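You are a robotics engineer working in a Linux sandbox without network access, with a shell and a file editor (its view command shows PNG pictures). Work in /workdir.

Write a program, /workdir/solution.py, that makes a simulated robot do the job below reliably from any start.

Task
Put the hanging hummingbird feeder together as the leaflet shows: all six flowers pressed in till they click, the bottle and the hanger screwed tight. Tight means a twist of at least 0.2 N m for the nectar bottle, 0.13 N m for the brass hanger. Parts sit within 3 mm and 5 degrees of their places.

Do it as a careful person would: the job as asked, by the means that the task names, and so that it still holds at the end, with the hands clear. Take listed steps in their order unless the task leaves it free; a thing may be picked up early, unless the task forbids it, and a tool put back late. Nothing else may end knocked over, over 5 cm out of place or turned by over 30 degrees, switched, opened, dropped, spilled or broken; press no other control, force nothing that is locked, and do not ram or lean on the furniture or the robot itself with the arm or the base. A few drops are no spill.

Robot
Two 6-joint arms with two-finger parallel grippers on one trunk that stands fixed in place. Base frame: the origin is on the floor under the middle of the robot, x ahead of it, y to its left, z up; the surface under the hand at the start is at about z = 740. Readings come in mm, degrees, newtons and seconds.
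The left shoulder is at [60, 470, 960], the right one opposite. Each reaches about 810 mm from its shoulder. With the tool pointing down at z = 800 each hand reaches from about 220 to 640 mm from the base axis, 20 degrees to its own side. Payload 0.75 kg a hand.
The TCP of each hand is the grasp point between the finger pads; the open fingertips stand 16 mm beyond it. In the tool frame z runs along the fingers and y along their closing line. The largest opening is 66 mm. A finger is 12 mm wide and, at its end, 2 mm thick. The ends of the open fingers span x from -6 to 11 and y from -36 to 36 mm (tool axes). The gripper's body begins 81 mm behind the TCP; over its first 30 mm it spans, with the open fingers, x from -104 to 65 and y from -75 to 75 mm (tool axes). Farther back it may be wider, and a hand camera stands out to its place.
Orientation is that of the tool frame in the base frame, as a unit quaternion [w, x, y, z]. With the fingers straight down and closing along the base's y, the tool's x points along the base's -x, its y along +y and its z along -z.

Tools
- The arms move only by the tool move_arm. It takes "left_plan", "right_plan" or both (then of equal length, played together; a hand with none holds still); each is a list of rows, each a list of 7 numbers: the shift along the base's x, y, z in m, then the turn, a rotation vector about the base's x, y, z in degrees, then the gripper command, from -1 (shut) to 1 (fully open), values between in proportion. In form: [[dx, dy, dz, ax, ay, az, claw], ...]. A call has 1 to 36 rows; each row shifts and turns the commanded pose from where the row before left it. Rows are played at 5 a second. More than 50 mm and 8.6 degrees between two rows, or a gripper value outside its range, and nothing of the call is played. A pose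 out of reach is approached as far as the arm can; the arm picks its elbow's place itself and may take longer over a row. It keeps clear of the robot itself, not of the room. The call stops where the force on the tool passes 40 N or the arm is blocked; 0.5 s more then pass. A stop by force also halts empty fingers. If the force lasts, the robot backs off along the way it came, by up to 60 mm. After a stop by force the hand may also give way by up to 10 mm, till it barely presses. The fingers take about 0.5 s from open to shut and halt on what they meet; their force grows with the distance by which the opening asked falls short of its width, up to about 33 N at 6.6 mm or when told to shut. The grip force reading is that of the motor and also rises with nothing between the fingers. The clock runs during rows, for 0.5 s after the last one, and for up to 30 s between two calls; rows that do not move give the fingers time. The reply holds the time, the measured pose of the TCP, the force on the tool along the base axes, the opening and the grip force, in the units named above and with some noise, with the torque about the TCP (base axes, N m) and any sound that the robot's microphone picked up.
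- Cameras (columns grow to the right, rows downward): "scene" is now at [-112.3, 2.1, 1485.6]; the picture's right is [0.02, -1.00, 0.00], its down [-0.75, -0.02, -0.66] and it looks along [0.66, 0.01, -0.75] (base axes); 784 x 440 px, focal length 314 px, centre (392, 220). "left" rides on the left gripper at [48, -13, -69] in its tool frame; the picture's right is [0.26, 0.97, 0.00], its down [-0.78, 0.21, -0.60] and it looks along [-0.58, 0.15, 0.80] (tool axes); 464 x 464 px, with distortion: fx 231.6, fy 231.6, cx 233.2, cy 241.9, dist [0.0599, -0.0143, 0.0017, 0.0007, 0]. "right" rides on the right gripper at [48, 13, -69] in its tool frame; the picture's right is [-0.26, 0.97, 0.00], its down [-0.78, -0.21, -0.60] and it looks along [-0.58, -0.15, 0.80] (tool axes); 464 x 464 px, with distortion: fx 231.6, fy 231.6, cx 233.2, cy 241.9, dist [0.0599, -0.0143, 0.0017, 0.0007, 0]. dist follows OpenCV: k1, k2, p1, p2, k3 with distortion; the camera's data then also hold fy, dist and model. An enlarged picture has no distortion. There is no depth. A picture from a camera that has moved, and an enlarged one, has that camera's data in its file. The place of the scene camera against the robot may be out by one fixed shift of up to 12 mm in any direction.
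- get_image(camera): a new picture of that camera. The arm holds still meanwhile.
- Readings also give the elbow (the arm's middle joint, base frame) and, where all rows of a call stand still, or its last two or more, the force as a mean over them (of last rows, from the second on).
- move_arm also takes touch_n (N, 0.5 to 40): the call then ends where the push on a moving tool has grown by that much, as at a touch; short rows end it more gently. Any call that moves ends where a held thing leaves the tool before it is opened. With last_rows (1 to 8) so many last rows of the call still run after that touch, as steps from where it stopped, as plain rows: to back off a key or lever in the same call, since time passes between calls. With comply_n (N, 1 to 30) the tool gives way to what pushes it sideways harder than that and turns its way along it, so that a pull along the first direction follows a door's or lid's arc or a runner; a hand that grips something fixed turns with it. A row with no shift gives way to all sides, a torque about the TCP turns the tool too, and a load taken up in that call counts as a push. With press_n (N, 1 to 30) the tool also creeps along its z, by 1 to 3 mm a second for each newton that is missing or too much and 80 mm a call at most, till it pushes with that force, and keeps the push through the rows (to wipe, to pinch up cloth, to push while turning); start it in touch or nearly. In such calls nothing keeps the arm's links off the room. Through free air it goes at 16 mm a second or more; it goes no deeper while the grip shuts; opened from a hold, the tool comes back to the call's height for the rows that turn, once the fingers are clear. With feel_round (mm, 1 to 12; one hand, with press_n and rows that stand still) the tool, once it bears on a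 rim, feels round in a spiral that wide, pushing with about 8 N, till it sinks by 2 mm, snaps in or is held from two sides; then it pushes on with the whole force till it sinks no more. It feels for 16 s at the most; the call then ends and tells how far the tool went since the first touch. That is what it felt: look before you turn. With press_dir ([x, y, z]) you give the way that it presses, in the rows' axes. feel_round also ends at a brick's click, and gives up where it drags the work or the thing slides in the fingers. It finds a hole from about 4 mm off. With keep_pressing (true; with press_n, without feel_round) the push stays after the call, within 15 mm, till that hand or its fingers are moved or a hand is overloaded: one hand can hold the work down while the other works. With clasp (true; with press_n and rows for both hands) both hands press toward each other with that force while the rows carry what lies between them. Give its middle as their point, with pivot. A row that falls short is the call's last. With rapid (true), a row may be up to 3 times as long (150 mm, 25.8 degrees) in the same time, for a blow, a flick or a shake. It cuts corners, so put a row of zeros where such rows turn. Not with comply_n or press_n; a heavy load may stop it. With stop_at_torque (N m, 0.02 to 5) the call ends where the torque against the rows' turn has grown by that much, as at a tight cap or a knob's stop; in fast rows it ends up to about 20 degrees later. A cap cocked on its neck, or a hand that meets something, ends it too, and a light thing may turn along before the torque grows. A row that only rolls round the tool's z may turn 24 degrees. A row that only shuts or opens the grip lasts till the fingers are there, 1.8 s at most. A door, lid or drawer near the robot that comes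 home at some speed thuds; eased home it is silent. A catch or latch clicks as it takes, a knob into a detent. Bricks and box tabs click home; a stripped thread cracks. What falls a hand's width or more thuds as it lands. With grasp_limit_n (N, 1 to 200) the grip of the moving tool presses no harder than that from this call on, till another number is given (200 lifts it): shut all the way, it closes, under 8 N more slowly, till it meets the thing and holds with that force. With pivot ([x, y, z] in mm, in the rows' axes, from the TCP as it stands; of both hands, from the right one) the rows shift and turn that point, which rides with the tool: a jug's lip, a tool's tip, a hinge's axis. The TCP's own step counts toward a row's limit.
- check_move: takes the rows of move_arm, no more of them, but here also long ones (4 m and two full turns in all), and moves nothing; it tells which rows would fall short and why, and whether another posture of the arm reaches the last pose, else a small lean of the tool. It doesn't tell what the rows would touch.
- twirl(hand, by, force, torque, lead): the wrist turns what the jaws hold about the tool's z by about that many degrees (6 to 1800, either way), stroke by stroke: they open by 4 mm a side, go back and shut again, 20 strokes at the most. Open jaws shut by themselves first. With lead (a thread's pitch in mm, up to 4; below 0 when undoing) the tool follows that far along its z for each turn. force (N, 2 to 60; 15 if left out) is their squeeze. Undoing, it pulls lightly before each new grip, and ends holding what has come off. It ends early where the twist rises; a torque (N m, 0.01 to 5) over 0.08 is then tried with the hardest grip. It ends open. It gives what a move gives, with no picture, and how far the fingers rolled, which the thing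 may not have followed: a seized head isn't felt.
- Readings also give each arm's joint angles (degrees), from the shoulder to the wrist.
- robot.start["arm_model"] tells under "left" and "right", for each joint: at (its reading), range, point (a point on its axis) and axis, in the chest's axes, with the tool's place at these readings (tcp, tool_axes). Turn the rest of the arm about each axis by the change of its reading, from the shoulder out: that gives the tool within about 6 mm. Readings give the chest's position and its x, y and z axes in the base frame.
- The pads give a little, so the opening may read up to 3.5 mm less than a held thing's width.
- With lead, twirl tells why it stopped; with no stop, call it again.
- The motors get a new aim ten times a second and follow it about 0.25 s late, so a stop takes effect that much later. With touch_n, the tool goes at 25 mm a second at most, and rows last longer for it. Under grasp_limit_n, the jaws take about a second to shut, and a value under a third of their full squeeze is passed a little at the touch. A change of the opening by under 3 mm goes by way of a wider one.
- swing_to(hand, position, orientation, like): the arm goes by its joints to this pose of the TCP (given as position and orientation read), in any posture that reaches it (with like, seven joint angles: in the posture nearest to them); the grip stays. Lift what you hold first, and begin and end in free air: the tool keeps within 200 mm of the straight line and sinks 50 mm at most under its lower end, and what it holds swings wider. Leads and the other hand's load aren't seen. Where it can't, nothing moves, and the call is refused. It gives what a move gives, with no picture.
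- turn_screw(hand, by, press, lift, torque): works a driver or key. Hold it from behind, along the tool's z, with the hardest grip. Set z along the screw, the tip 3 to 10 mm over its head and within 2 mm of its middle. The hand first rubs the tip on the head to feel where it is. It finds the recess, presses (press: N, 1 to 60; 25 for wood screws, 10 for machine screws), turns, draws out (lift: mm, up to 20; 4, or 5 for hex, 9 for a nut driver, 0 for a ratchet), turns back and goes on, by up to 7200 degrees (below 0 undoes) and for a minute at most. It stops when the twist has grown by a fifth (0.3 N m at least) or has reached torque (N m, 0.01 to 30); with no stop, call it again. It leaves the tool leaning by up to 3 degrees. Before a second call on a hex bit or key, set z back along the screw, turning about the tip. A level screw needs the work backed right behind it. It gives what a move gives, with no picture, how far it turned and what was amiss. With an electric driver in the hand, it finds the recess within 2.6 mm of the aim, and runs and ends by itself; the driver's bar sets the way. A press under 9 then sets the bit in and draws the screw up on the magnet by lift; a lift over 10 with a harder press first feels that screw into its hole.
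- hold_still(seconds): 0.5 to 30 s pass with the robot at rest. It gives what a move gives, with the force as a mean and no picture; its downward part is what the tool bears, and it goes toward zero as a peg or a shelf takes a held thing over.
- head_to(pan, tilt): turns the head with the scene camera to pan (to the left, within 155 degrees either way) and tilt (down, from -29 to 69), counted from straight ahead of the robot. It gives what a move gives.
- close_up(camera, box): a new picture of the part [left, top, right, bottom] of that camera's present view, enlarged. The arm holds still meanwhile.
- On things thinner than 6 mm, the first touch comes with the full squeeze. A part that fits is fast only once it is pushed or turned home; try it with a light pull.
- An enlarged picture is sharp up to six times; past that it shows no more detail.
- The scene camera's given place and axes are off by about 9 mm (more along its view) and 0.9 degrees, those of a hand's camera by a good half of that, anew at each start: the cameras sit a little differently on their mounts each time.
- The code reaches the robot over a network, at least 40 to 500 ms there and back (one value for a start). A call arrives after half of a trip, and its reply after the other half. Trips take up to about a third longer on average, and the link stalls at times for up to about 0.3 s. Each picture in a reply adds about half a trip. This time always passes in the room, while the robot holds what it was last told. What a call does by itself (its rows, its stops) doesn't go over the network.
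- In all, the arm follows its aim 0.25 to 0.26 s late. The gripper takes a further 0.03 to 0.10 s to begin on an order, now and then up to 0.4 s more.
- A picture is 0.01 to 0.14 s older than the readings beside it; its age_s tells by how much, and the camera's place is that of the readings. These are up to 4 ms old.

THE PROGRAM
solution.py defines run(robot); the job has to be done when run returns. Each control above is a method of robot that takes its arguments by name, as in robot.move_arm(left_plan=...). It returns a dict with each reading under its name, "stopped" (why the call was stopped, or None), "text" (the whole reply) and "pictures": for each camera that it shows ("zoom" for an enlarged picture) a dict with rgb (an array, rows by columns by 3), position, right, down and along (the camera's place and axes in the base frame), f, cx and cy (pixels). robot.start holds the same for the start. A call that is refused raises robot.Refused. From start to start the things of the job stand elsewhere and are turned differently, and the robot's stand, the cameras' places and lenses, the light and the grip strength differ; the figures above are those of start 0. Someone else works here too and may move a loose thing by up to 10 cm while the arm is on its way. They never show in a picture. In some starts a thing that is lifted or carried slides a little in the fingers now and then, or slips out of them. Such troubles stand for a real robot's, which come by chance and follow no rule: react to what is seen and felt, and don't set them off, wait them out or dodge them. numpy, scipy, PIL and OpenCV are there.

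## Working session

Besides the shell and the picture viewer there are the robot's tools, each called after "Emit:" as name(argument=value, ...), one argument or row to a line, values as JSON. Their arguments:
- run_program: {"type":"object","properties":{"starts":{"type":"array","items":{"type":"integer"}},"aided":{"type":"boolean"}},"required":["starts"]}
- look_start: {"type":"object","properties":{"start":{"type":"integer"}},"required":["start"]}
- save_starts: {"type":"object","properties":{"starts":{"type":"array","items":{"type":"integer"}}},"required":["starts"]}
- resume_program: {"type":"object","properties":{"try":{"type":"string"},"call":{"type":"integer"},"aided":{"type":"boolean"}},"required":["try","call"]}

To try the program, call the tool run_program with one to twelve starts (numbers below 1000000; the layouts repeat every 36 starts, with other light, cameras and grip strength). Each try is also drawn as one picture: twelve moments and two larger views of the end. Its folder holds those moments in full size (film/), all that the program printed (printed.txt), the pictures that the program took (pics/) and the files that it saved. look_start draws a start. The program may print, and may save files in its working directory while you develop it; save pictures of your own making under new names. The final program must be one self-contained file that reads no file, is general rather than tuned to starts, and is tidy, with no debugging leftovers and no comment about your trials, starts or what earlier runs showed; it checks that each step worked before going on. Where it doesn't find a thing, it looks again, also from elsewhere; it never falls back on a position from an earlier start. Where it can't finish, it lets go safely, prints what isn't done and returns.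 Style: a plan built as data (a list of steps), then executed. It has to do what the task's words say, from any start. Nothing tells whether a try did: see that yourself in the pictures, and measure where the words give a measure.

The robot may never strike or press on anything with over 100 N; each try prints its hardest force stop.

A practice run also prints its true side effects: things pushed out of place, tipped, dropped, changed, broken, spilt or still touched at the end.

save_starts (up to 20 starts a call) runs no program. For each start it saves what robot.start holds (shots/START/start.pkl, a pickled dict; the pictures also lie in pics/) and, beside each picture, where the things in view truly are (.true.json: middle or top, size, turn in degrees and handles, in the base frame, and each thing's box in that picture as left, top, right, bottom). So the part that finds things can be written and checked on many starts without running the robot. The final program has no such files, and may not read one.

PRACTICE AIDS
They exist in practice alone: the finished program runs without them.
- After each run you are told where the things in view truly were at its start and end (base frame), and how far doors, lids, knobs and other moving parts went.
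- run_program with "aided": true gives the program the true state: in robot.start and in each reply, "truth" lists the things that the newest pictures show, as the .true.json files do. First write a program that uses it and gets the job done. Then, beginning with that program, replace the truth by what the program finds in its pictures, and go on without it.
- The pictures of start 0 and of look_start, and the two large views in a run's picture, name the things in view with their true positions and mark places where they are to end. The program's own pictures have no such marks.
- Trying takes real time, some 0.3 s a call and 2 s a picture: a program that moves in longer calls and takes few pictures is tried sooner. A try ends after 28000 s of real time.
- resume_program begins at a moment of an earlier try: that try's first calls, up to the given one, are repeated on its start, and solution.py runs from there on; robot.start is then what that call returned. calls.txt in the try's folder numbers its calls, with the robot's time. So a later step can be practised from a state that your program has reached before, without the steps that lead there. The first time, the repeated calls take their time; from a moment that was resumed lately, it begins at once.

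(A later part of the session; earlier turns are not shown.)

```bash
cd /workdir; wc -l src/*.py; cat src/j_job.py
```

```text
   150 src/a_geom.py
   104 src/b_shape.py
    63 src/c_parts.py
   247 src/d_view.py
   104 src/e_belief.py
   160 src/f_arm.py
   459 src/g_world.py
   373 src/h_plan.py
   267 src/i_skills.py
   347 src/j_job.py
  2274 total


# ------------------------------------------------------------------- the job

class Thread(NamedTuple):
    strokes: int   # about how many of the wrist it takes
    torque: float  # N m to tighten to, with a margin over what counts as tight
    press: float   # N that keep the feeder from turning along


class Step(NamedTuple):
    action: str
    part: str
    onto: str = "table"
    seat: np.ndarray = np.eye(4)  # the part's final pose in the frame of what it goes onto
    entry: float = 0.0            # the height over the seat at which the two first meet
    slant: float = 0.0            # how far the fingers may slant against its axis
    thread: Thread = None


PLAN = [
    Step("stand", "basin", slant=50),
    Step("slip_on", "ring", "basin", pose(12 * UP), entry=20, slant=35),
    Step("slip_on", "cover", "basin", pose(32 * UP), entry=16, slant=45),
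    *[Step("click_in", "flower", "cover", port @ pose(-10.5 * UP), entry=10.5, slant=25) for port in PORTS],
    Step("press_home", "flower", "cover"),
    Step("screw_on", "bottle", "basin", pose(37.3 * UP), entry=10.7, thread=Thread(4, 0.40, 12)),
    Step("slip_on", "moat", "bottle", pose(123.5 * UP), entry=38.5, slant=35),
    Step("screw_on", "hanger", "bottle", pose(149.5 * UP), entry=12.5, thread=Thread(5, 0.23, 10)),
    Step("press_home", "flower", "cover"),
]


class Assembler(Worker):
    """The actions that the plan is made of."""

    ATTEMPTS = 8

    def base(self, step):
        return self.named(step.onto, True)[0]

    def goal(self, step):
        base = self.base(step)
        seat = base.frame() @ step.seat

        def liking(arm, tool):
            """A screw wants the wrist wound back, a flower the camera turned to the cover."""
            if step.thread:
                return 0.2 * (arm.kinematics.joints(tool)[5] + 170)
            return 0.2 * (norm(step.seat[:2, 3]) + tool[:2, 0] @ (base.frame() - seat)[:2, 3])

        return Goal(seat, step.slant, liking)

    def clear_site(self):
        """Move small parts out of the place that the ring will take."""
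        for part in list(self.world.parts):
            if not part.fitted and part.shape.radius < 30 and self.planner.in_the_way(part, self.planner.site[None]):
                self.let_go()
                move = self.planner.relay(part, self.planner.grasps(self.examine(part)))
                if move.part:
                    self.carry_out(move)

    def keep_site(self):
        """Follow a feeder that was moved; a basin that is still bare is stood anew."""
        fitted = [part for part in self.world.parts if part.fitted]
        if len(fitted) < 2 and all(norm((part.middle() - self.planner.site)[:2]) > 30 for part in fitted):
            self.let_go()
            self.stand(PLAN[0])
        self.planner.site = self.named("basin", True)[0].frame()[:3, 3]
        if len(fitted) < 2:
            self.clear_site()

    def hover(self, part, step, drift=np.zeros(3)):
        """Bring a held part just over the place where it goes in, allowing for a drift on the way down."""
        arm, base, goal = part.carrier, self.base(step), self.goal(step)
        for spare in (4, 9):
            _, best = self.planner.placing(part, arm, inv(part.local()), goal.frames(spare), goal.liking)
            if best is not None:
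                break
        else:
            raise Trouble(f"the {part.name} cannot be brought to its place as it is held")
        seat = inv(base.frame()) @ best @ pose(-spare * UP)
        self.travel(arm, shifted(base.frame() @ seat, UP * (step.entry + 30)) @ inv(part.local()))
        part.loosen(variance(1.0, 2.0))
        self.world.jolt(1, 3)
        marks = [mark for mark in self.world.parts if mark.fitted and base in (mark, mark.carrier)]
        sightings = [self.look(arm, *marks)[part]]
        for height, tolerance in ((12, 1.5), (5, 0.7)):
            self.bring(part, shifted(base.frame() @ seat, -drift), step.entry + height, tolerance=tolerance)
            sightings.append(self.look(arm)[part])
        if not any(sightings) or self.tipped(part):
            raise Trouble(f"the {part.name} has shifted in the fingers")

    def tipped(self, part):
        """Whether a screw sits too much askew in the fingers for the wrist to turn it."""
        return part.kind.screwed and tilt_of(part.local()) < 166

    def height(self, part, step):
        """How far a part is over its seat."""
        return (inv(self.base(step).frame() @ step.seat) @ part.frame())[2, 3]

    def aside(self, part, step):
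        """How far a part is off the middle of its seat."""
        return (part.frame() - self.base(step).frame() @ step.seat)[:3, 3] * (1, 1, 0)

    def lower_in(self, part, step, depth):
        """Lower a held part till it is so deep in. If it bears on the rim, feel round for the way.

        A screw that came down well off the middle would tip in the fingers at that; it is aimed anew instead.
        """
        arm, drift = part.carrier, np.zeros(3)
        for left in range(4, -1, -1):
            self.hover(part, step, drift)
            arm.press(3, min(36, int(12 + step.entry / 1.5)))
            on_rim = self.height(part, step) > step.entry - max(depth, 4)
            if on_rim and step.thread and left and norm(self.aside(part, step)) > 2.5:
                drift = 0.5 * (drift + self.aside(part, step))
            else:
                if on_rim:
                    arm.press(5, 36, feel_round=3)
                part.loosen(variance(1.0, 2.0))
                seen = self.look(arm)[part]
                askew = step.thread and (seen is False or self.tipped(part) or norm(self.aside(part, step)) > 4)
                if not askew and -7 < self.height(part, step) < step.entry - depth:
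                    return
            self.slide(arm, 15 * UP)
        raise Trouble(f"the {part.name} does not go onto the {step.onto}")

    def seat(self, part, step, doubt, height=0.0):
        """Take a part to be in line with its seat, at the turn that it has."""
        place = self.base(step).frame() @ step.seat
        yaw = heading((inv(place) @ part.frame())[:3, 0])
        part.put(place @ pose(UP * height, about_z(yaw)), doubt, self.base(step))

    def confirm(self, part, step, arm, clicked=False):
        """See that a part that was let go sits in its seat, and count it as fitted."""
        self.seat(part, step, variance((1, 1, 2.5), (0.5, 0.5, 40) if step.thread else (2, 2, 15)))
        self.world.jolt(2, 4)
        self.look(arm, *[part] * (not clicked))
        slant = angle_between(part.frame()[:3, 2], self.base(step).frame()[:3, 2])
        if not clicked and (self.height(part, step) > 3.5 or slant > 4.5 + 20 / part.shape.radius):
            raise Trouble(f"the {part.name} does not sit in its place")
        self.seat(part, step, variance((0.4, 0.4, 0.1), (0.05, 0.05, 4)))
        part.fitted = True

    # actions

    def stand(self, step):
        """Stand the basin where there is room and where one hand can do all the fitting."""
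        for basin in self.named(step.part, True):
            basin.fitted = False
        basin = self.search(step.part)[0]
        self.planner.choose_site(basin)
        self.clear_site()
        if norm((basin.frame()[:3, 3] - self.planner.site)[:2]) > 8:
            goal = Goal(pose(self.planner.site), step.slant)
            basin = self.fetch(step.part, goal)
            _, frame = self.planner.placing(basin, basin.carrier, inv(basin.local()), goal.frames())
            if frame is None:
                raise Trouble("the basin cannot be brought to its place as it is held")
            self.set_down(basin, frame)
        foot = basin.frame()[:3, 3]
        basin.put(pose((*foot[:2], *self.world.floor(foot[None]))), variance((2, 2, 0.1), (0.05, 0.05, 0)))
        basin.fitted = True

    def slip_on(self, step):
        self.keep_site()
        part = self.fetch(step.part, self.goal(step))
        arm = part.carrier
        self.lower_in(part, step, 7)
        arm.press(1, 4)
        self.release(part, self.base(step))
        self.confirm(part, step, arm)

    def click_in(self, step):
        flower = self.fetch(step.part, self.goal(step))
        arm, before = flower.carrier, self.clicks()
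        for _ in range(3):
            self.hover(flower, step)
            arm.press(10, 16, feel_round=3)
            clicked = self.clicks() > before
            arm.press(1, 4)
            if clicked:
                break
            felt = self.height(flower, step)
            flower.loosen(variance(1.5, 3.0))
            self.look(arm)
            if max(felt, self.height(flower, step)) < 4:
                break
            self.slide(arm, 15 * UP)
        else:
            raise Trouble("the flower does not go into its port")
        self.release(flower, self.base(step))
        for _ in range(2):
            if self.clicks() <= before:
                self.poke(flower, arm)
        self.confirm(flower, step, arm, self.clicks() > before)

    def clicks(self):
        """How many flowers were heard to click in, less those heard to pop out again."""
        return sum(arm.clicks for arm in self.arms)

    def poke(self, flower, arm):
        """Press on a flower that stands in its port with the shut fingertips, harder if it does not click."""
        before, frames = self.clicks(), Goal(squared(flower.frame(), np.eye(4)), 0).frames(14)
        grasps = [grasp_frame(flower.kind, 0, slant) for slant in (0, 24, -24, 39, -39)]
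        (cost, frame), grasp = min(((self.planner.placing(flower, arm, grasp, frames), grasp) for grasp in grasps),
                                   key=lambda option: option[0][0])
        if cost == np.inf:
            return
        self.make_way(arm)
        arm.claw = WIDE_OPEN
        self.travel(arm, shifted(frame @ grasp, 25 * UP))
        self.world.jolt(2, 4)
        self.look(arm)
        arm.grip(0)
        top = apply(flower.frame(), UP * flower.shape.height) + 8 * UP
        self.approach(arm, shifted(arm.tool(), top - apply(arm.tool(), FINGERTIP)), tolerance=1.2)
        for force in (12, 22):
            if self.clicks() <= before:
                arm.press(force, 10)
        arm.press(1, 4)
        self.slide(arm, 40 * UP)
        arm.grip(WIDE_OPEN)

    def press_home(self, step):
        """Press the flowers again, one by one, for as long as a click is missing."""
        flowers, arm = self.named(step.part, True), self.planner.fitter
        for flower in flowers:
            if self.clicks() < len(flowers):
                self.poke(flower, arm)
        arm.clicks += len(flowers) - self.clicks()

    def screw_on(self, step):
        """Start a part on its thread, or go on with one that is started, and turn it till it is tight."""
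        part = next((part for part in self.named(step.part, False) if part.threaded), None)
        if part:
            move = self.planner.direct(part, self.planner.grasps(part), self.goal(step))
            if not move.part:
                raise Trouble(f"the {part.name} cannot be taken again")
            self.pick(part, move.grasp)
        else:
            part = self.fetch(step.part, self.goal(step))
            self.lower_in(part, step, -1)
            part.threaded = True
        arm = part.carrier
        for count in range(step.thread.strokes + 4):
            tight = self.stroke(part, step.thread, count >= step.thread.strokes)
            height = np.clip(self.height(part, step), 0, step.entry)
            arm.press(1, 4)
            self.release(part, self.base(step))
            self.world.jolt(4, 20)
            if tight:
                return self.confirm(part, step, arm)
            self.seat(part, step, variance((0.5, 0.5, 2), (0.3, 0.3, 15)), height)
            self.regrip(part, arm)
        raise Trouble(f"the {part.name} does not come tight")

    def stroke(self, part, thread, due):
        """Turn a held screw as far as the wrist goes; true once it bears the full twist.

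        It runs under a light push; where it resists, a harder push keeps the feeder from turning along.
        Fingers that slide down it have given all the twist that they can.
        """
        arm, force, resists = part.carrier, 3, due
        lowest, most = arm.tool()[2, 3] - 6, 0.0
        for count in range(30):
            if arm.tool()[2, 3] < lowest:
                return most > 0.8 * thread.torque
            if arm.q[5] > 148 or arm.opening < part.kind.width - 4 or (count > 8 and arm.kinematics.slack(arm.q) < 2):
                break
            if resists:
                force = min(max(force, 0.5 * thread.press) + 0.25 * thread.press, 1.25 * thread.press)
                arm.press(force, 4)
                self.check(arm, arm.twist(part.middle(), 9, 3, force))
            else:
                force = 3
                self.check(arm, arm.twist(part.middle(), min(32, 155 - arm.q[5]), 8, force))
            if arm.torque() > thread.torque + (0 if resists else 0.15):
                return True
            resists, most = arm.torque() > 0.06 + 0.005 * force, max(most, arm.torque())
        return False

    def regrip(self, part, arm):
        """Wind the wrist back and take hold again."""
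        arm.claw = WIDE_OPEN
        self.check(arm, arm.follow(arm.arc(arm.q, np.r_[arm.q[:5], -155]), settle=1))
        self.look(arm, part)
        spin = heading(-(inv(part.frame()) @ arm.tool())[:3, 0])
        opening = min(WIDE_OPEN, part.kind.width + 12)
        self.pick(part, self.grasp._replace(frame=grasp_frame(part.kind, spin, 0), opening=opening, sunk=0), standoff=0)

    # running the plan

    def allow_for_drop(self, step):
        """A part that went missing may have fallen into its seat; the next survey keeps it only if it shows there."""
        if step.part in self.world.missing() and self.named(step.onto, True):
            base, doubt = self.base(step), variance((3, 3, 6), (6, 6, 30))
            part = Part(step.part, self.world.belief, base.frame() @ step.seat @ pose(5 * UP), doubt, base)
            part.threaded = bool(step.thread)
            self.world.parts.append(part)

    def recover(self, step, trouble):
        """Free the hands, unless only the feeder was lost from sight, and take a fresh look at everything."""
        for part in trouble.args[1:]:
            if part in self.world.parts and not part.carrier and not part.fitted:
                self.world.refuted.append((part.kind, part.frame()))
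                self.world.parts.remove(part)
        if not (any(part.fitted for part in trouble.args[1:]) and self.survey()):
            self.let_go()
            self.allow_for_drop(step)
            if not self.survey() and len(self.world.landmarks()) == 1:
                self.world.parts.remove(*self.world.landmarks())

    def do(self, step):
        trouble = Trouble("")
        for attempt in range(self.ATTEMPTS):
            try:
                if attempt:
                    self.recover(step, trouble)
                if not self.world.parts:
                    self.survey()
                getattr(self, step.action)(step)
                return True
            except Trouble as error:
                trouble = error
            except (self.robot.Refused, ValueError, IndexError) as error:
                trouble = Trouble(repr(error))
            print(f"{step.part} onto {step.onto}:", trouble.args[0])
        return False

    def work(self, plan):
        """Do the steps in order; gives those that are left."""
        left = list(itertools.dropwhile(self.do, plan))
        with contextlib.suppress(Trouble):
            self.let_go()
            for arm in self.arms:
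                self.park(arm)
        return left


def run(robot):
    left = Assembler(robot).work(PLAN)
    if left:
        print("Not done:", ", ".join(f"{step.part} onto {step.onto}" for step in left))
    else:
        print("The feeder is put together.")
```

```bash
cd /workdir; cat src/i_skills.py
```

```text
# -------------------------------------------------------------------- skills

class Worker:
    """Looking, picking and putting down, each with its check."""

    STANDOFF = 75.0

    def __init__(self, robot):
        self.robot, self.world = robot, World(robot)
        self.planner, self.arms = Planner(self.world), list(self.world.arms.values())
        self.grasp = None

    def named(self, name, fitted):
        return [part for part in self.world.parts if part.name == name and part.fitted == fitted]

    def held(self, arm):
        return next((part for part in self.world.parts if part.carrier is arm), None)

    # moving

    def check(self, arm, stopped):
        if stopped:
            raise Trouble(f"the {arm.hand} arm was stopped: {stopped}")
        if (part := self.held(arm)) and not self.grips(arm):
            raise Trouble(f"the {part.name} has slipped out of the fingers")

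    def grips(self, arm):
        return -6 < arm.opening - self.grasp.width < 4

    def travel(self, arm, goal):
        for _ in range(2):
            arm.rebend()
            stopped = arm.follow(self.planner.route(arm, goal), settle=1)
            if not arm.overbent():
                break
        self.check(arm, stopped)

    def slide(self, arm, offset, step=12.0):
        self.check(arm, arm.follow(arm.line(arm.tool(), shifted(arm.tool(), offset), step), settle=1))

    def approach(self, arm, goal, point=FINGERTIP, **options):
        self.check(arm, arm.reach(goal, point, **options))

    def park(self, arm):
        goal = pose((270, np.sign(arm.kinematics.shoulder[1]) * 540, 1090), pointing_down(0))
        if norm(arm.tool()[:3, 3] - goal[:3, 3]) > 60:
            self.travel(arm, goal)

    def make_way(self, arm):
        for other in self.arms:
            if other is not arm:
                self.park(other)

    # looking

    def look(self, arm, *needed, trusting=False):
        """Correct the belief by the hand's camera. One of the needed parts must show in it, unless all are hidden.

        Trusting, it is enough that its colours are there; a shiny part may show few edges from close by.
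        """
        view, held = self.world.hand_view(arm), self.held(arm)
        if arm.opening > 30 and not held:
            self.world.find_fingers(arm, view)
        seen = self.world.observe(view)
        if held and not seen[held]:
            seen[held] = self.world.seek(view, held, (2, 5))
        missed = [part for part in needed if seen[part] is False]
        if missed and not any(map(seen.get, needed)) and not any(self.world.seek(view, part, (2, 5)) for part in missed):
            if not (trusting and self.world.plausible(view, missed[0])):
                self.think_again(view, missed[0])
        return seen

    def think_again(self, view, part):
        """Deal with a part that does not show as it should."""
        verdict = None if part.carrier or part.fitted else self.world.reconsider(view, part)
        if verdict is None:
            raise Trouble(f"the {part.name} is not where it was", part)
        if not verdict:
            raise Misjudged(f"the {part.name} lies otherwise than it seemed")

    def survey(self):
        """Look over the whole table with both arms out of the way; false if the feeder is not to be seen."""
        for arm in self.arms:
            self.park(arm)
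        self.robot.head_to(pan=0, tilt=52)
        view, first = self.world.scene_view(), not self.world.parts
        self.world.find_boards(view)
        found = self.world.review(view)
        self.world.detect(view)
        if first:
            for arm in self.arms:
                self.calibrate(arm)
            self.world.find_boards(view)
        self.world.find_room(view)
        return found

    def calibrate(self, arm):
        """Look at the large parts from a few postures, which shows how far the readings are off."""
        shoulder = arm.kinematics.shoulder * (1, 1, 0)
        offsets = [part.middle() * (1, 1, 0) - shoulder for part in self.world.parts if part.shape.extent > 50]
        offsets = sorted(offsets, key=norm)[:2]
        self.make_way(arm)
        for offset, roll, height in zip(offsets[::-1] * 2, (45, 0, -45), (1060, 1020, 1000)):
            spot = shoulder + unit(offset) * np.clip(norm(offset) - 30, 280, 500) + UP * height
            self.travel(arm, pose(spot, pointing_down(heading(offset) + roll)))
            self.look(arm)

    def search(self, name):
        """The loose parts of a kind; if none is known, look again, and then from elsewhere."""
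        if not self.named(name, False):
            self.survey()
        if not self.named(name, False):
            self.look_around(name)
        return self.named(name, False)

    def look_around(self, name):
        """Look for a part with the hands' cameras; once found, it no longer counts among the foreign things."""
        for arm, bearing, roll in itertools.product(self.arms, (-50, -20, 15), (0, 100)):
            bearing *= np.sign(arm.kinematics.shoulder[1])
            self.make_way(arm)
            spot = arm.kinematics.shoulder + about_z(bearing) @ (500, 0, 50)
            self.travel(arm, pose(spot, pointing_down(bearing + roll * np.sign(bearing))))
            view = self.world.hand_view(arm)
            self.world.observe(view)
            self.world.detect(view)
            if self.named(name, False):
                self.park(arm)
                return self.world.find_room(self.world.scene_view())
        self.world.refuted.clear()
        raise Trouble(f"no loose {name} is to be seen")

    def examine(self, part):
        """Look at a flower from the side till it is plain how it lies, which a view from above leaves open."""
        in_hole = tilt_of(part.frame()) < 15 and any(hole.aside(part.frame()[:3, 3]) < 0 for hole in self.world.holes)
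        sights, verdicts = [], []
        while part.name == "flower" and not part.carrier and not in_hole and len(sights) < 3:
            arm, tool = self.planner.viewpoint(part, sights)
            if arm is None:
                break
            self.make_way(arm)
            arm.claw = WIDE_OPEN
            self.travel(arm, tool)
            view = self.world.hand_view(arm)
            self.world.observe(view)
            verdicts.append(self.world.reconsider(self.world.enlarged(view, part), part))
            if verdicts == [None, None]:
                raise Trouble(f"the {part.name} is not where it was", part)
            sights.append(unit(part.middle() - self.world.eye(view)[:3, 3]))
            if verdicts[-1] and abs(sights[-1] @ part.frame()[:3, 2]) < 0.65:
                break
        return part

    # picking and putting down

    def pick(self, part, grasp, standoff=STANDOFF):
        arm, self.grasp = grasp.arm, grasp

        def tool(back):
            return part.frame() @ grasp.frame @ pose(-UP * back)

        self.make_way(arm)
        arm.claw, sighted = WIDE_OPEN, False
        if standoff:
            self.travel(arm, tool(standoff))
            part.loosen(variance((1.5, 1.5, 0.2), (0.2, 0.2, 2)))
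            sighted = self.look(arm, part)[part] is not None
        self.approach(arm, tool(part.kind.bite + 22), tolerance=2.5)
        self.look(arm, part, trusting=sighted)
        self.planner.failed.append(tool(0))
        arm.grip(grasp.opening)
        self.approach(arm, tool(part.kind.bite + 8), tolerance=1.5)
        self.approach(arm, shifted(tool(0), UP * grasp.sunk), tolerance=1.3)
        if grasp.sunk:
            for opening in (grasp.width + 6, grasp.width + 2):
                arm.grip(opening)
                arm.press(2, 4)
        arm.grip(0)
        if not self.grips(arm):
            raise Trouble(f"the fingers missed the {part.name}", part)
        self.planner.failed.clear()
        local = inv(arm.tool()) @ part.frame()
        pinch = apply(local, grasp.pinch)
        doubt = swivel(variance((1.5, 0.7, 1.5), (2.5, 4, 6)), apply(local, part.shape.middle) - pinch)
        part.put(arm.tool() @ shifted(local, (0, -pinch[1], 0)), doubt, arm)

    def lift(self, part):
        self.slide(part.carrier, 40 * UP)
        self.look(part.carrier)

    def bring(self, part, target, height, **options):
        """Hold a part at a height over its target pose."""
        goal = shifted(target, UP * height) @ inv(part.local())
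        self.approach(part.carrier, goal, part.local()[:3, 3], **options)

    def release(self, part, carrier=None):
        """Let go and draw the fingers back."""
        arm = part.carrier
        part.put(part.frame(), variance(1.5, (2, 2, 4)), carrier)
        arm.grip(self.grasp.width + 10)
        self.slide(arm, -arm.tool()[:3, 2] * (part.kind.bite + 30), 10)

    def set_down(self, part, frame):
        arm = part.carrier
        self.travel(arm, shifted(frame, UP * 30) @ inv(part.local()))
        part.loosen(variance(1.0, 2.0))
        self.look(arm)
        frame = self.world.lowered(part.shape, frame)
        self.bring(part, frame, 8, tolerance=4)
        self.slide(arm, -UP * (part.frame()[2, 3] - frame[2, 3] + 2), 3)
        self.release(part)
        rest = self.world.lowered(part.shape, squared(part.frame(), frame if tilt_of(frame) > 30 else np.eye(4)))
        part.put(rest, self.world.rest_doubt(part.shape, rest, 4.0))
        self.look(arm, part)

    def carry_out(self, move):
        self.pick(move.part, move.grasp)
        self.lift(move.part)
        if move.stop is not None:
            self.set_down(move.part, move.stop)

    def fetch(self, name, goal):
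        """Take a part so that it can go to its goal; set it down on the way, or move another, if need be."""
        for part in self.named(name, False):
            if part.carrier in self.arms:
                return part
        for _ in range(8):
            parts = sorted(self.search(name), key=lambda part: norm(part.middle() - goal.frame[:3, 3]))
            moves = itertools.chain((self.planner.move_toward(self.examine(part), goal) for part in parts),
                                    (self.planner.unblock(part, goal) for part in parts))
            move = next((move for move in moves if move.part), None)
            if move is None:
                break
            with contextlib.suppress(Misjudged):
                self.carry_out(move)
                if move.stop is None:
                    return move.part
        raise Trouble(f"the {name} is out of reach", *self.named(name, False))

    def let_go(self):
        """Set down what is held, open both hands and take them clear."""
        for arm in self.arms:
            part = self.held(arm)
            if part and part.threaded:
                part.put(part.frame(), variance(3.0, 3.0), self.named("basin", True)[0])
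            elif part:
                self.put_away(part)
            if arm.tool()[2, 3] < 1000:
                arm.grip(max(arm.claw, arm.opening + 12))
                arm.follow(arm.line(arm.tool(), arm.tool() @ pose(-45 * UP), 10), settle=1)
            arm.grip(WIDE_OPEN)

    def put_away(self, part):
        """Find a held part a place on the table, as gently as can still be done."""
        arm = part.carrier
        with contextlib.suppress(Trouble):
            self.check(arm, None)
            self.slide(arm, 25 * UP)
            self.look(arm)
            move = self.planner.relay(part, [self.grasp._replace(frame=inv(part.local()))])
            if move.part:
                self.set_down(part, move.stop)
        if part.carrier is arm:
            self.world.parts.remove(part)
            if arm.opening > 2:
                arm.press(2, 36)
```

```bash
cd /workdir; cat src/h_plan.py
```

```text
# ------------------------------------------------------------------ planning

class Trouble(Exception):
    """A step did not go as it should; it may be tried again after a new look."""


class Misjudged(Trouble):
    """A loose part has turned out to lie otherwise than was thought; a new grasp can be planned at once."""


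@functools.cache
def gripper_points(opening):
    """Points on the skin of the hand in the tool frame, and the berth that each should be given."""
    fingers = [(x, side * (opening / 2 + y), 16 - back)
               for back in (0, 4, 8, 12, 17, 23, 30, 38, 47, 57, 68, 80) for side in (-1, 1)
               for x in np.linspace(max(-2.2 - 0.36 * back, -28), min(7.6 + 0.21 * back, 28), 4)
               for y in np.linspace(0, min(2.3 + 0.42 * back, 36), 3)]
    camera = [(x, y, z) for x, z in ((38, -76), (47, -69), (56, -63), (65, -75), (65, -95)) for y in range(-28, 29, 14)]
    rail = grid(np.linspace(-38, 38, 5), np.linspace(-75, 75, 11), (-81, -115)).reshape(-1, 3)
    bracket = grid(np.linspace(-104, -50, 4), np.linspace(-36, 36, 5), (-81, -115, -150)).reshape(-1, 3)
    wrist = grid((-45, 0, 45), (-45, 0, 45), (-150, -185, -220)).reshape(-1, 3)
    points = np.r_[fingers, camera, rail, bracket, wrist]
    return points, np.clip((-points[:, 2] - 20) / 10, 0, 5)


def grasp_frame(kind, spin, slant, side=1):
    """The tool in a part's frame, the fingers slanted against its axis."""
    radius, height = kind.grip
    height -= kind.sag * abs(np.sin(np.radians(slant)))
    bite = kind.bite + 3 * abs(np.sin(np.radians(slant)))
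    tip = FINGERTIP * (not kind.screwed, 1, 1)
    return pose(axes=about_z(spin)) @ pose((0, side * radius, height), about_y(180 - slant)) @ pose(UP * bite - tip)


class Grasp(NamedTuple):
    cost: float
    arm: Arm
    frame: np.ndarray  # the tool in the part's frame
    spin: float
    slant: float
    pinch: np.ndarray  # the point of the part that comes between the fingers
    width: float
    opening: float
    sunk: float = 0.0  # how far the fingertips have to go into a hole


class Goal(NamedTuple):
    """Where a part is to go at any turn about its axis, the slant allowed, and a cost of the tool's pose."""
    frame: np.ndarray
    slant: float
    liking: Callable = lambda arm, tool: 0.0

    def frames(self, height=4.0):
        return [self.frame @ pose(UP * height, about_z(angle)) for angle in range(0, 360, 15)]


class Move(NamedTuple):
    """A grasp of a part, and where it is to be set down unless it can go straight to its goal."""
    cost: float
    part: Part = None
    grasp: Grasp = None
    stop: np.ndarray = None


NO_MOVE = Move(np.inf)


class Planner:
    """Chooses grasps, places and paths that are in reach and clear of everything known."""

    TILTS = (0, 12, -12, 24, -24, 34, -34, 39, -39, 44, -44, 49, -49, 54, 60, 70, 80, 90)

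    def __init__(self, world):
        self.world, self.site, self.fitter, self.ignored, self.failed = world, None, None, None, []

    # clearance

    def obstacles(self, but=None):
        return [(part.shape, inv(part.frame())) for part in self.world.parts
                if part is not but and part is not self.ignored and not isinstance(part.root(), Arm)]

    def gaps(self, points, berth, obstacles):
        """The least distance of these points from each thing; infinite from those far off."""
        gaps = [(points[:, 2] - berth).min() - TABLE, *(self.world.wall_distances(points) - berth).min(1)]
        low = points[:, 2] - berth < TABLE + 125
        for slab in [ROBOT_DECK, *self.world.slabs]:
            gaps.append((slab.distance(points[low]) - berth[low]).min() if low.any() else np.inf)
        for shape, into in obstacles:
            local = apply(into, points)
            near = ((local - shape.middle) ** 2).sum(1) < (shape.extent + berth + 30) ** 2
            gaps.append((shape.distance(local[near]) - berth[near]).min() if near.any() else np.inf)
        return np.array(gaps)

    def arm_gaps(self, arm, tool, opening, obstacles):
        points, berth = gripper_points(round(opening))
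        shoulder, elbow, wrist = arm.kinematics.links(arm.kinematics.joints(tool))
        links = np.r_[np.linspace(shoulder, elbow, 8)[4:], np.linspace(elbow, wrist, 8)[1:]]
        return self.gaps(np.r_[apply(tool, points), links], np.r_[berth, [38] * len(links)], obstacles)

    def strain(self, arm, tool, kind):
        """The cost of a posture; infinite out of reach. The shoulder lifts a heavy part only with the wrist near."""
        slack = min(arm.slack(tool), arm.slack(shifted(tool, 25 * UP)) + 2)
        if slack < 0.5:
            return np.inf
        slant = angle_between(tool[:3, 2], -UP)
        q = arm.kinematics.joints(tool)
        shoulder, _, wrist = arm.kinematics.links(q)
        stretch = kind.heavy * max(0.0, norm((wrist - shoulder)[:2]) - 480)
        return max(0.0, 20 - slack) + 15 * max(0.0, 6 - slack) + 0.3 * slant + 0.02 * abs(q[5]) + 0.8 * stretch

    def crowding(self, arm, tool, opening, obstacles):
        """The cost of the things close to a pose of the hand; infinite if it would touch."""
        gaps = self.arm_gaps(arm, tool, opening, obstacles)
        return np.inf if gaps.min() < 0.3 else 0.5 * (np.clip(7 - gaps, 0, 7) ** 2).sum()

    def hindrance(self, arm, tool, opening, obstacles):
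        """The crowding of a grasp and of the way to it."""
        cost = self.crowding(arm, tool, opening, obstacles)
        return cost + (cost < np.inf and min(100.0, self.crowding(arm, tool @ pose(-65 * UP), WIDE_OPEN, obstacles)))

    def grudge(self, tool):
        """The cost of a pose like those in which the hand has just failed to take a part."""
        return 25 * sum(norm((tool - old)[:3, 3]) < 15 and abs(tool[:3, 1] @ old[:3, 1]) > 0.85 for old in self.failed)

    # grasps

    def grasps(self, part, kind=None, rolls=(0, 14, -14, 28, -28)):
        """The best way to take a part where it lies, for each arm and slant."""
        kind, frame, obstacles = kind or part.kind, part.frame(), self.obstacles()
        up, tilt, solid = frame[2, :3], tilt_of(frame), not kind.grip[0]
        if 15 < tilt < 165:
            spins = [(heading(-way * up) + roll, way * tilt) for way in (1, -1) for roll in rolls]
        else:
            spins = [(spin, 0 if tilt < 90 else 180) for spin in np.arange(0, 360, 12)]
        hull = apply(frame, part.shape.hull)
        rim, grasps = float(self.world.floor(part.middle()[None], 14)[0]), []
        in_hole = any((hole.aside(hull) < 3).all() for hole in self.world.holes)
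        for arm, lean, side in itertools.product(self.world.arms.values(), self.TILTS, (1,) if solid else (1, -1)):
            options, best = [], {}
            raises = min(kind.bite, kind.width / 4) * 0.8 * np.arange(1 + solid * ((abs(lean) > 30) + (abs(lean) > 40)))
            for (spin, slope), higher in itertools.product(spins, raises):
                slant = wrap(slope + lean)
                grasp = grasp_frame(kind, spin, slant, side)
                tip = apply(frame @ grasp, FINGER_EDGE[:3] * (1, 0, 1))[:, 2].min()
                lack = max(higher, hull[:, 2].min() + 2.5 - tip) * solid
                grasp, sunk = shifted(grasp, up * lack), max(0.0, rim + 1 - tip - lack) * in_hole
                strain = self.strain(arm, frame @ grasp, kind) + self.grudge(frame @ grasp)
                options.append((strain + 3 * lack + 5 * sunk, spin, slant, grasp, sunk))
            options.sort(key=lambda option: option[0])
            for (strain, spin, slant, grasp, sunk), gap in itertools.product(options, (6, 3.5)):
                cost, opening = strain + 3 * (6 - gap), min(WIDE_OPEN, kind.width + 2 * gap)
                limit, tool = best[slant].cost if slant in best else np.inf, shifted(frame @ grasp, UP * sunk)
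                if cost < limit and (cost := cost + self.hindrance(arm, tool, opening, obstacles)) < limit:
                    pinch = about_z(spin) @ (0, side * kind.grip[0], kind.grip[1])
                    best[slant] = Grasp(cost, arm, grasp, spin, slant, pinch, kind.width, opening, sunk)
            grasps += best.values()
        return sorted(grasps, key=lambda grasp: grasp.cost)

    def grasps_by_ends(self, part):
        """Ways to take a short lying part by its two ends, which serve only to bring it nearer."""
        frame, obstacles, grasps = part.frame(), self.obstacles(), []
        hull, tilt, along = apply(frame, part.shape.hull), tilt_of(frame), about_z(heading(frame[:3, 2]))[:, 0]
        ends = (hull - part.middle()) @ along
        width, pinch = np.ptp(ends), part.middle() + along * (ends.max() + ends.min()) / 2
        yaws = (70, 90, 110, -70, -90, -110) if 30 < tilt < 150 and width < 45 else ()
        for arm, slant, yaw in itertools.product(self.world.arms.values(), (24, 34, 44, 49), yaws):
            tool = pose(pinch, pointing_down(heading(along) + yaw, slant)) @ pose(7 * UP - FINGERTIP)
            tip = apply(tool, FINGER_EDGE[:3] * (1, 0, 1))[:, 2].min()
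            tool = shifted(tool, UP * max(0.0, hull[:, 2].min() + 2.5 - tip))
            cost = self.strain(arm, tool, part.kind) + self.grudge(tool) + abs(abs(yaw) - 90)
            if cost < np.inf and (cost := cost + self.hindrance(arm, tool, width + 16, obstacles)) < np.inf:
                grasps.append(Grasp(cost, arm, inv(frame) @ tool, heading(-frame[2, :3]), tilt + slant,
                                    apply(inv(frame), pinch), width, width + 16))
        return grasps

    def makeshift_grasps(self, part):
        """Ways to take a lying part that reach farther than the proper ones: by its ends, or by a stub."""
        grasps = self.grasps_by_ends(part)
        for height, width in part.kind.stubs * (tilt_of(part.frame()) > 30):
            stub = part.kind._replace(grip=(0, height), width=width, bite=5, sag=0)
            grasps += self.grasps(part, stub, np.outer((10, 30, 44, 50, 55), (1, -1)).ravel())
        return sorted((grasp._replace(cost=grasp.cost + 70) for grasp in grasps), key=lambda grasp: grasp.cost)

    def placing(self, part, arm, grasp, frames, liking=lambda arm, tool: 0.0, limit=np.inf):
        """The cheapest of these poses of a held part, as (cost, pose); grasp is the tool in its frame."""
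        obstacles, best = self.obstacles(part), (np.inf, None)
        options = [(self.strain(arm, frame @ grasp, part.kind) + liking(arm, frame @ grasp), frame) for frame in frames]
        for strain, frame in sorted(options, key=lambda option: option[0]):
            if strain < limit:
                cost = strain + self.crowding(arm, frame @ grasp, min(WIDE_OPEN, part.kind.width + 8), obstacles)
                if cost < limit:
                    best, limit = (cost, frame), cost
        return best

    def direct(self, part, grasps, goal):
        """The best grasp that serves both to pick the part and to bring it to its goal."""
        best = NO_MOVE
        for grasp in grasps:
            cost = grasp.cost + 0.5 * abs(grasp.slant)
            if abs(grasp.slant) <= goal.slant and cost < best.cost:
                cost += self.placing(part, grasp.arm, grasp.frame, goal.frames(), goal.liking)[0]
                best = Move(cost, part, grasp) if cost < best.cost else best
        return best

    # places on the table

    def room_at(self, spots, part, radius, ignore=()):
        """How much room is left round a circle at each of these spots."""
        room = np.full(len(spots), np.inf)
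        for slab in self.world.slabs:
            rise = slab.top[2, 3] - spots[:, 2]
            span = radius if rise.max() > 10 else min(radius, part.shape.radius + 14)
            room = np.minimum(room, np.where(rise > 1, slab.aside(spots) - span + 6, np.inf))
        for other in self.world.parts:
            if other is not part and other not in ignore and not isinstance(other.root(), Arm):
                reach = other.shape.radius if tilt_of(other.frame()) < 15 else other.shape.extent
                room = np.minimum(room, norm(spots[:, :2] - other.middle()[:2], axis=1) - reach - radius)
        return room

    def free_spots(self, part, radius, ignore=()):
        """Level places with that much room, each with the room that is left over."""
        spots, foot = MAP[::4, ::4].reshape(-1, 3).copy(), part.shape.radius + 8
        spots[:, 2] = self.world.floor(spots)
        level = (self.world.floor(spots, foot) == self.world.floor(spots, -foot)) & (spots[:, 2] < TABLE + 10)
        room = np.minimum(self.room_at(spots, part, radius, ignore), self.world.room[::4, ::4].ravel() - radius)
        return spots[level & (room > 0)], room[level & (room > 0)]

    def lies_free(self, part, frame):
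        """Whether a part that lies like this has level ground and room along its whole length."""
        ground = apply(frame, part.shape.hull[::5])
        ground[:, 2] = self.world.floor(ground)
        room = np.minimum(self.room_at(ground, part, 10), self.world.room[cells(ground)] - 10)
        return np.ptp(ground[:, 2]) < 1 and room.min() > 0

    def can_be_stood(self, part, frame):
        """Whether the fitting hand could come at a part that lies like this from the side of its top."""
        tool = shifted(frame @ grasp_frame(part.kind, heading(frame[2, :3]), 50 - tilt_of(frame)), 20 * UP)
        return (self.strain(self.fitter, tool, part.kind) < 30 and self.lies_free(part, frame)
                and self.arm_gaps(self.fitter, tool, WIDE_OPEN, self.obstacles(part)).min() > 8)

    def stopovers(self, part, radius, away):
        """Free spots for a part, well spread, and their costs, the cheapest first."""
        spots, room = self.free_spots(part, radius)
        reach = norm(spots[:, :2] - self.fitter.kinematics.shoulder[:2], axis=1)
        costs = (np.clip(reach - 490, 0, None) * 0.3 + np.clip(reach - 560, 0, None) + np.clip(270 - reach, 0, None)
                 + 0.4 * np.clip(45 - room, 0, None) + 0.02 * norm(spots - part.middle(), axis=1))
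        costs += 0.3 * np.clip(1.4 * part.shape.extent - self.world.room[cells(spots)], 0, None)
        keep_off = 125 + part.shape.radius + 60 * (part.shape.height > 100)
        for place in [self.site] + [away] * (away is not None):
            costs += 5 * np.clip(keep_off - norm(spots[:, :2] - place[:2], axis=1), 0, None)
        order = np.argsort(costs)
        order = order[np.sort(np.unique(spots[order, :2] // 36, axis=0, return_index=True)[1])]
        return spots[order], costs[order]

    def resting(self, part, spot, axes):
        """The poses of a part that rests over a spot, at any turn about the vertical; lying, it must be fit to be stood."""
        lying = tilt_of(pose(axes=axes)) > 30
        rest = self.world.lowered(part.shape, pose(spot - lying * axes @ part.shape.middle, axes))
        frames = [pose(spot, about_z(yaw)) @ shifted(rest, -spot) for yaw in range(0, 360, 15)]
        return [frame for frame in frames if not lying or self.can_be_stood(part, frame)]

    def relay(self, part, grasps, away=None):
        """A move to a place where the fitting hand can take the part: upright, or else lying so that it can be stood."""
        spots, costs = self.stopovers(part, part.shape.radius + 14, away)
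        best, tilt = NO_MOVE, tilt_of(part.frame())
        leans = [(lean, 2 * lean) for lean in (0, 12, 24) if lean <= part.kind.rights]
        leans += [(90, 150)] * (tilt > 150) + [(tilt, 100 + tilt)] * (tilt > 30)
        for (lean, extra), grasp in itertools.product(leans, grasps):
            lean *= np.sign(grasp.slant)
            slope = abs(grasp.slant - lean)
            if slope > (90 if part.shape.height > 100 and grasp.width == part.kind.width else 50):
                continue
            span = norm(spots[:, :2] - grasp.arm.kinematics.shoulder[:2], axis=1)
            for index in np.flatnonzero(span < 580 + 200 * np.sin(np.radians(slope)))[:14 if abs(lean) < 30 else 40]:
                cost = grasp.cost + extra + costs[index]
                if cost + 0.3 * slope < best.cost:
                    frames = self.resting(part, spots[index], about_y(lean) @ about_z(-grasp.spin))
                    more, frame = self.placing(part, grasp.arm, grasp.frame, frames, limit=best.cost - cost)
                    best = Move(cost + more, part, grasp, frame) if more < np.inf else best
        return best

    def move_toward(self, part, goal):
        """The next move that brings a part to its goal or nearer to it."""
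        grasps = self.grasps(part)
        move = self.direct(part, grasps, goal)
        upright = self.placing(part, self.fitter, grasp_frame(part.kind, 0, 0), goal.frames(), goal.liking)[0]
        if move.cost > upright + 70:
            relay = self.relay(part, grasps + self.makeshift_grasps(part))
            if relay.cost + upright + 70 < move.cost:
                before, after = (norm(at[:2, 3] - self.fitter.kinematics.shoulder[:2]) for at in (part.frame(), relay.stop))
                return relay if after < max(575, before - 40) or tilt_of(part.frame()) > 15 else move
        return move

    def unblock(self, part, goal):
        """A move of the loose part that stands in the way of this one."""
        others = [other for other in self.world.parts if other is not part and not other.fitted]
        for other in sorted(others, key=lambda other: norm(other.middle() - part.middle()) - 2 * other.shape.extent):
            self.ignored = other
            freed = self.move_toward(part, goal).part
            self.ignored = None
            if freed and (move := self.relay(other, self.grasps(other), part.middle())).part:
                return move
        return NO_MOVE

    def in_the_way(self, part, sites):
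        """Whether a small part would be under the ring at these sites, or too near it to be taken."""
        hull = apply(part.frame(), part.shape.hull[::5])
        return norm(sites[:, None, :2] - hull[:, :2], axis=2).min(1) < 97 + 30 * (tilt_of(part.frame()) > 60)

    def choose_site(self, basin):
        """The place for the feeder, with room for the ring, and the hand that will fit the parts."""
        small = [part for part in self.world.parts if part.shape.radius < 30]
        spots, room = self.free_spots(basin, 100, small)
        here = basin.frame()[None, :3, 3]
        spots, room = np.r_[here, spots], np.r_[self.room_at(here, basin, 94, small), room]
        costs = 0.3 * np.clip(30 - room, 0, None) + 0.1 * norm(spots - here, axis=1)
        costs[0] += -25 + 40 * max(0.0, -room[0]) + 200 * (tilt_of(basin.frame()) > 3)
        for part in small:
            costs += 60 * self.in_the_way(part, spots)
        costs += np.clip(170 - self.world.wall_distances(spots).min(0), 0, None)
        options = []
        for arm in self.world.arms.values():
            reach = norm(spots[:, :2] - arm.kinematics.shoulder[:2], axis=1)
            total = costs + np.clip(reach - 490, 0, None) * 0.6 + np.clip(reach - 535, 0, None) * 5
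            total += np.clip(260 - reach, 0, None) + 0.4 * sum(
                max(0.0, norm((part.middle() - arm.kinematics.shoulder)[:2]) - 700)
                for part in self.world.parts if part.shape.radius > 60)
            options.append((total.min(), arm, spots[total.argmin()]))
        _, self.fitter, self.site = min(options, key=lambda option: option[0])

    # views and paths

    def viewpoint(self, part, used):
        """An arm and a pose of its tool from which a part shows from the side, along none of the used lines of sight."""
        middle, axis, obstacles, best = part.middle(), part.frame()[:3, 2], self.obstacles(part), (np.inf, None, None)
        for arm, bearing, distance in itertools.product(self.world.arms.values(), range(0, 360, 20), (270, 350)):
            sight, axes = about_z(bearing) @ (0.85, 0, -0.53), pointing_down(bearing)
            tool = pose(middle - distance * sight - axes @ arm.camera()[:3, 3], axes)
            cost = self.strain(arm, tool, part.kind) + 60 * abs(sight @ axis) + 0.1 * distance
            cost += 0.04 * norm((tool - arm.tool())[:3, 3]) + 80 * sum(sight @ other > 0.75 for other in used)
            if cost < best[0] and self.arm_gaps(arm, tool, WIDE_OPEN, obstacles).min() > 20:
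                ray = middle - np.outer(np.arange(24, distance, 10), sight)
                cost += 10 * max(0.0, -self.gaps(ray, np.full(len(ray), 13), obstacles).min())
                best = (cost, arm, tool) if cost < best[0] else best
        return best[1:]

    def route(self, arm, goal, berth=22.0, elbow=36.0):
        """Joint readings for a way up, across and down to a pose, no higher than need be, the elbow well bent."""
        start, obstacles = arm.tool(), self.obstacles()
        cargo = [apply(inv(start) @ part.frame(), part.shape.hull) for part in self.world.parts if part.root() is arm]
        best = (np.inf, None)
        for first, last in sorted(itertools.product(range(0, 281, 35), repeat=2), key=sum):
            ends = [shifted(start, UP * first), shifted(goal, UP * last)]
            if any(rise and end[2, 3] > 1130 for rise, end in zip((first, last), ends)):
                continue
            up = arm.line(start, ends[0], 25, elbow=elbow) if first else [arm.q]
            over = arm.kinematics.limited(arm.joints(ends[1]), elbow)
            across, least, risk = arm.arc(up[-1], over), np.inf, 0.0
            for q in across[:-1]:
                tool = arm.tool(q)
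                gaps = [self.arm_gaps(arm, tool, max(arm.opening, arm.claw), obstacles)]
                gaps += [self.gaps(apply(tool, hull), np.zeros(len(hull)), obstacles) for hull in cargo]
                least = np.minimum(least, np.min(gaps, axis=0))
                risk = (np.clip(berth - least, 0, None) + 4 * np.clip(10 - least, 0, 14)).sum()
                if risk >= best[0]:
                    break
            if risk < best[0]:
                best = (risk - 1, up + across + (arm.line(ends[1], goal, 25, elbow=elbow) if last else []))
            if best[0] < 0:
                break
        return best[1]
```

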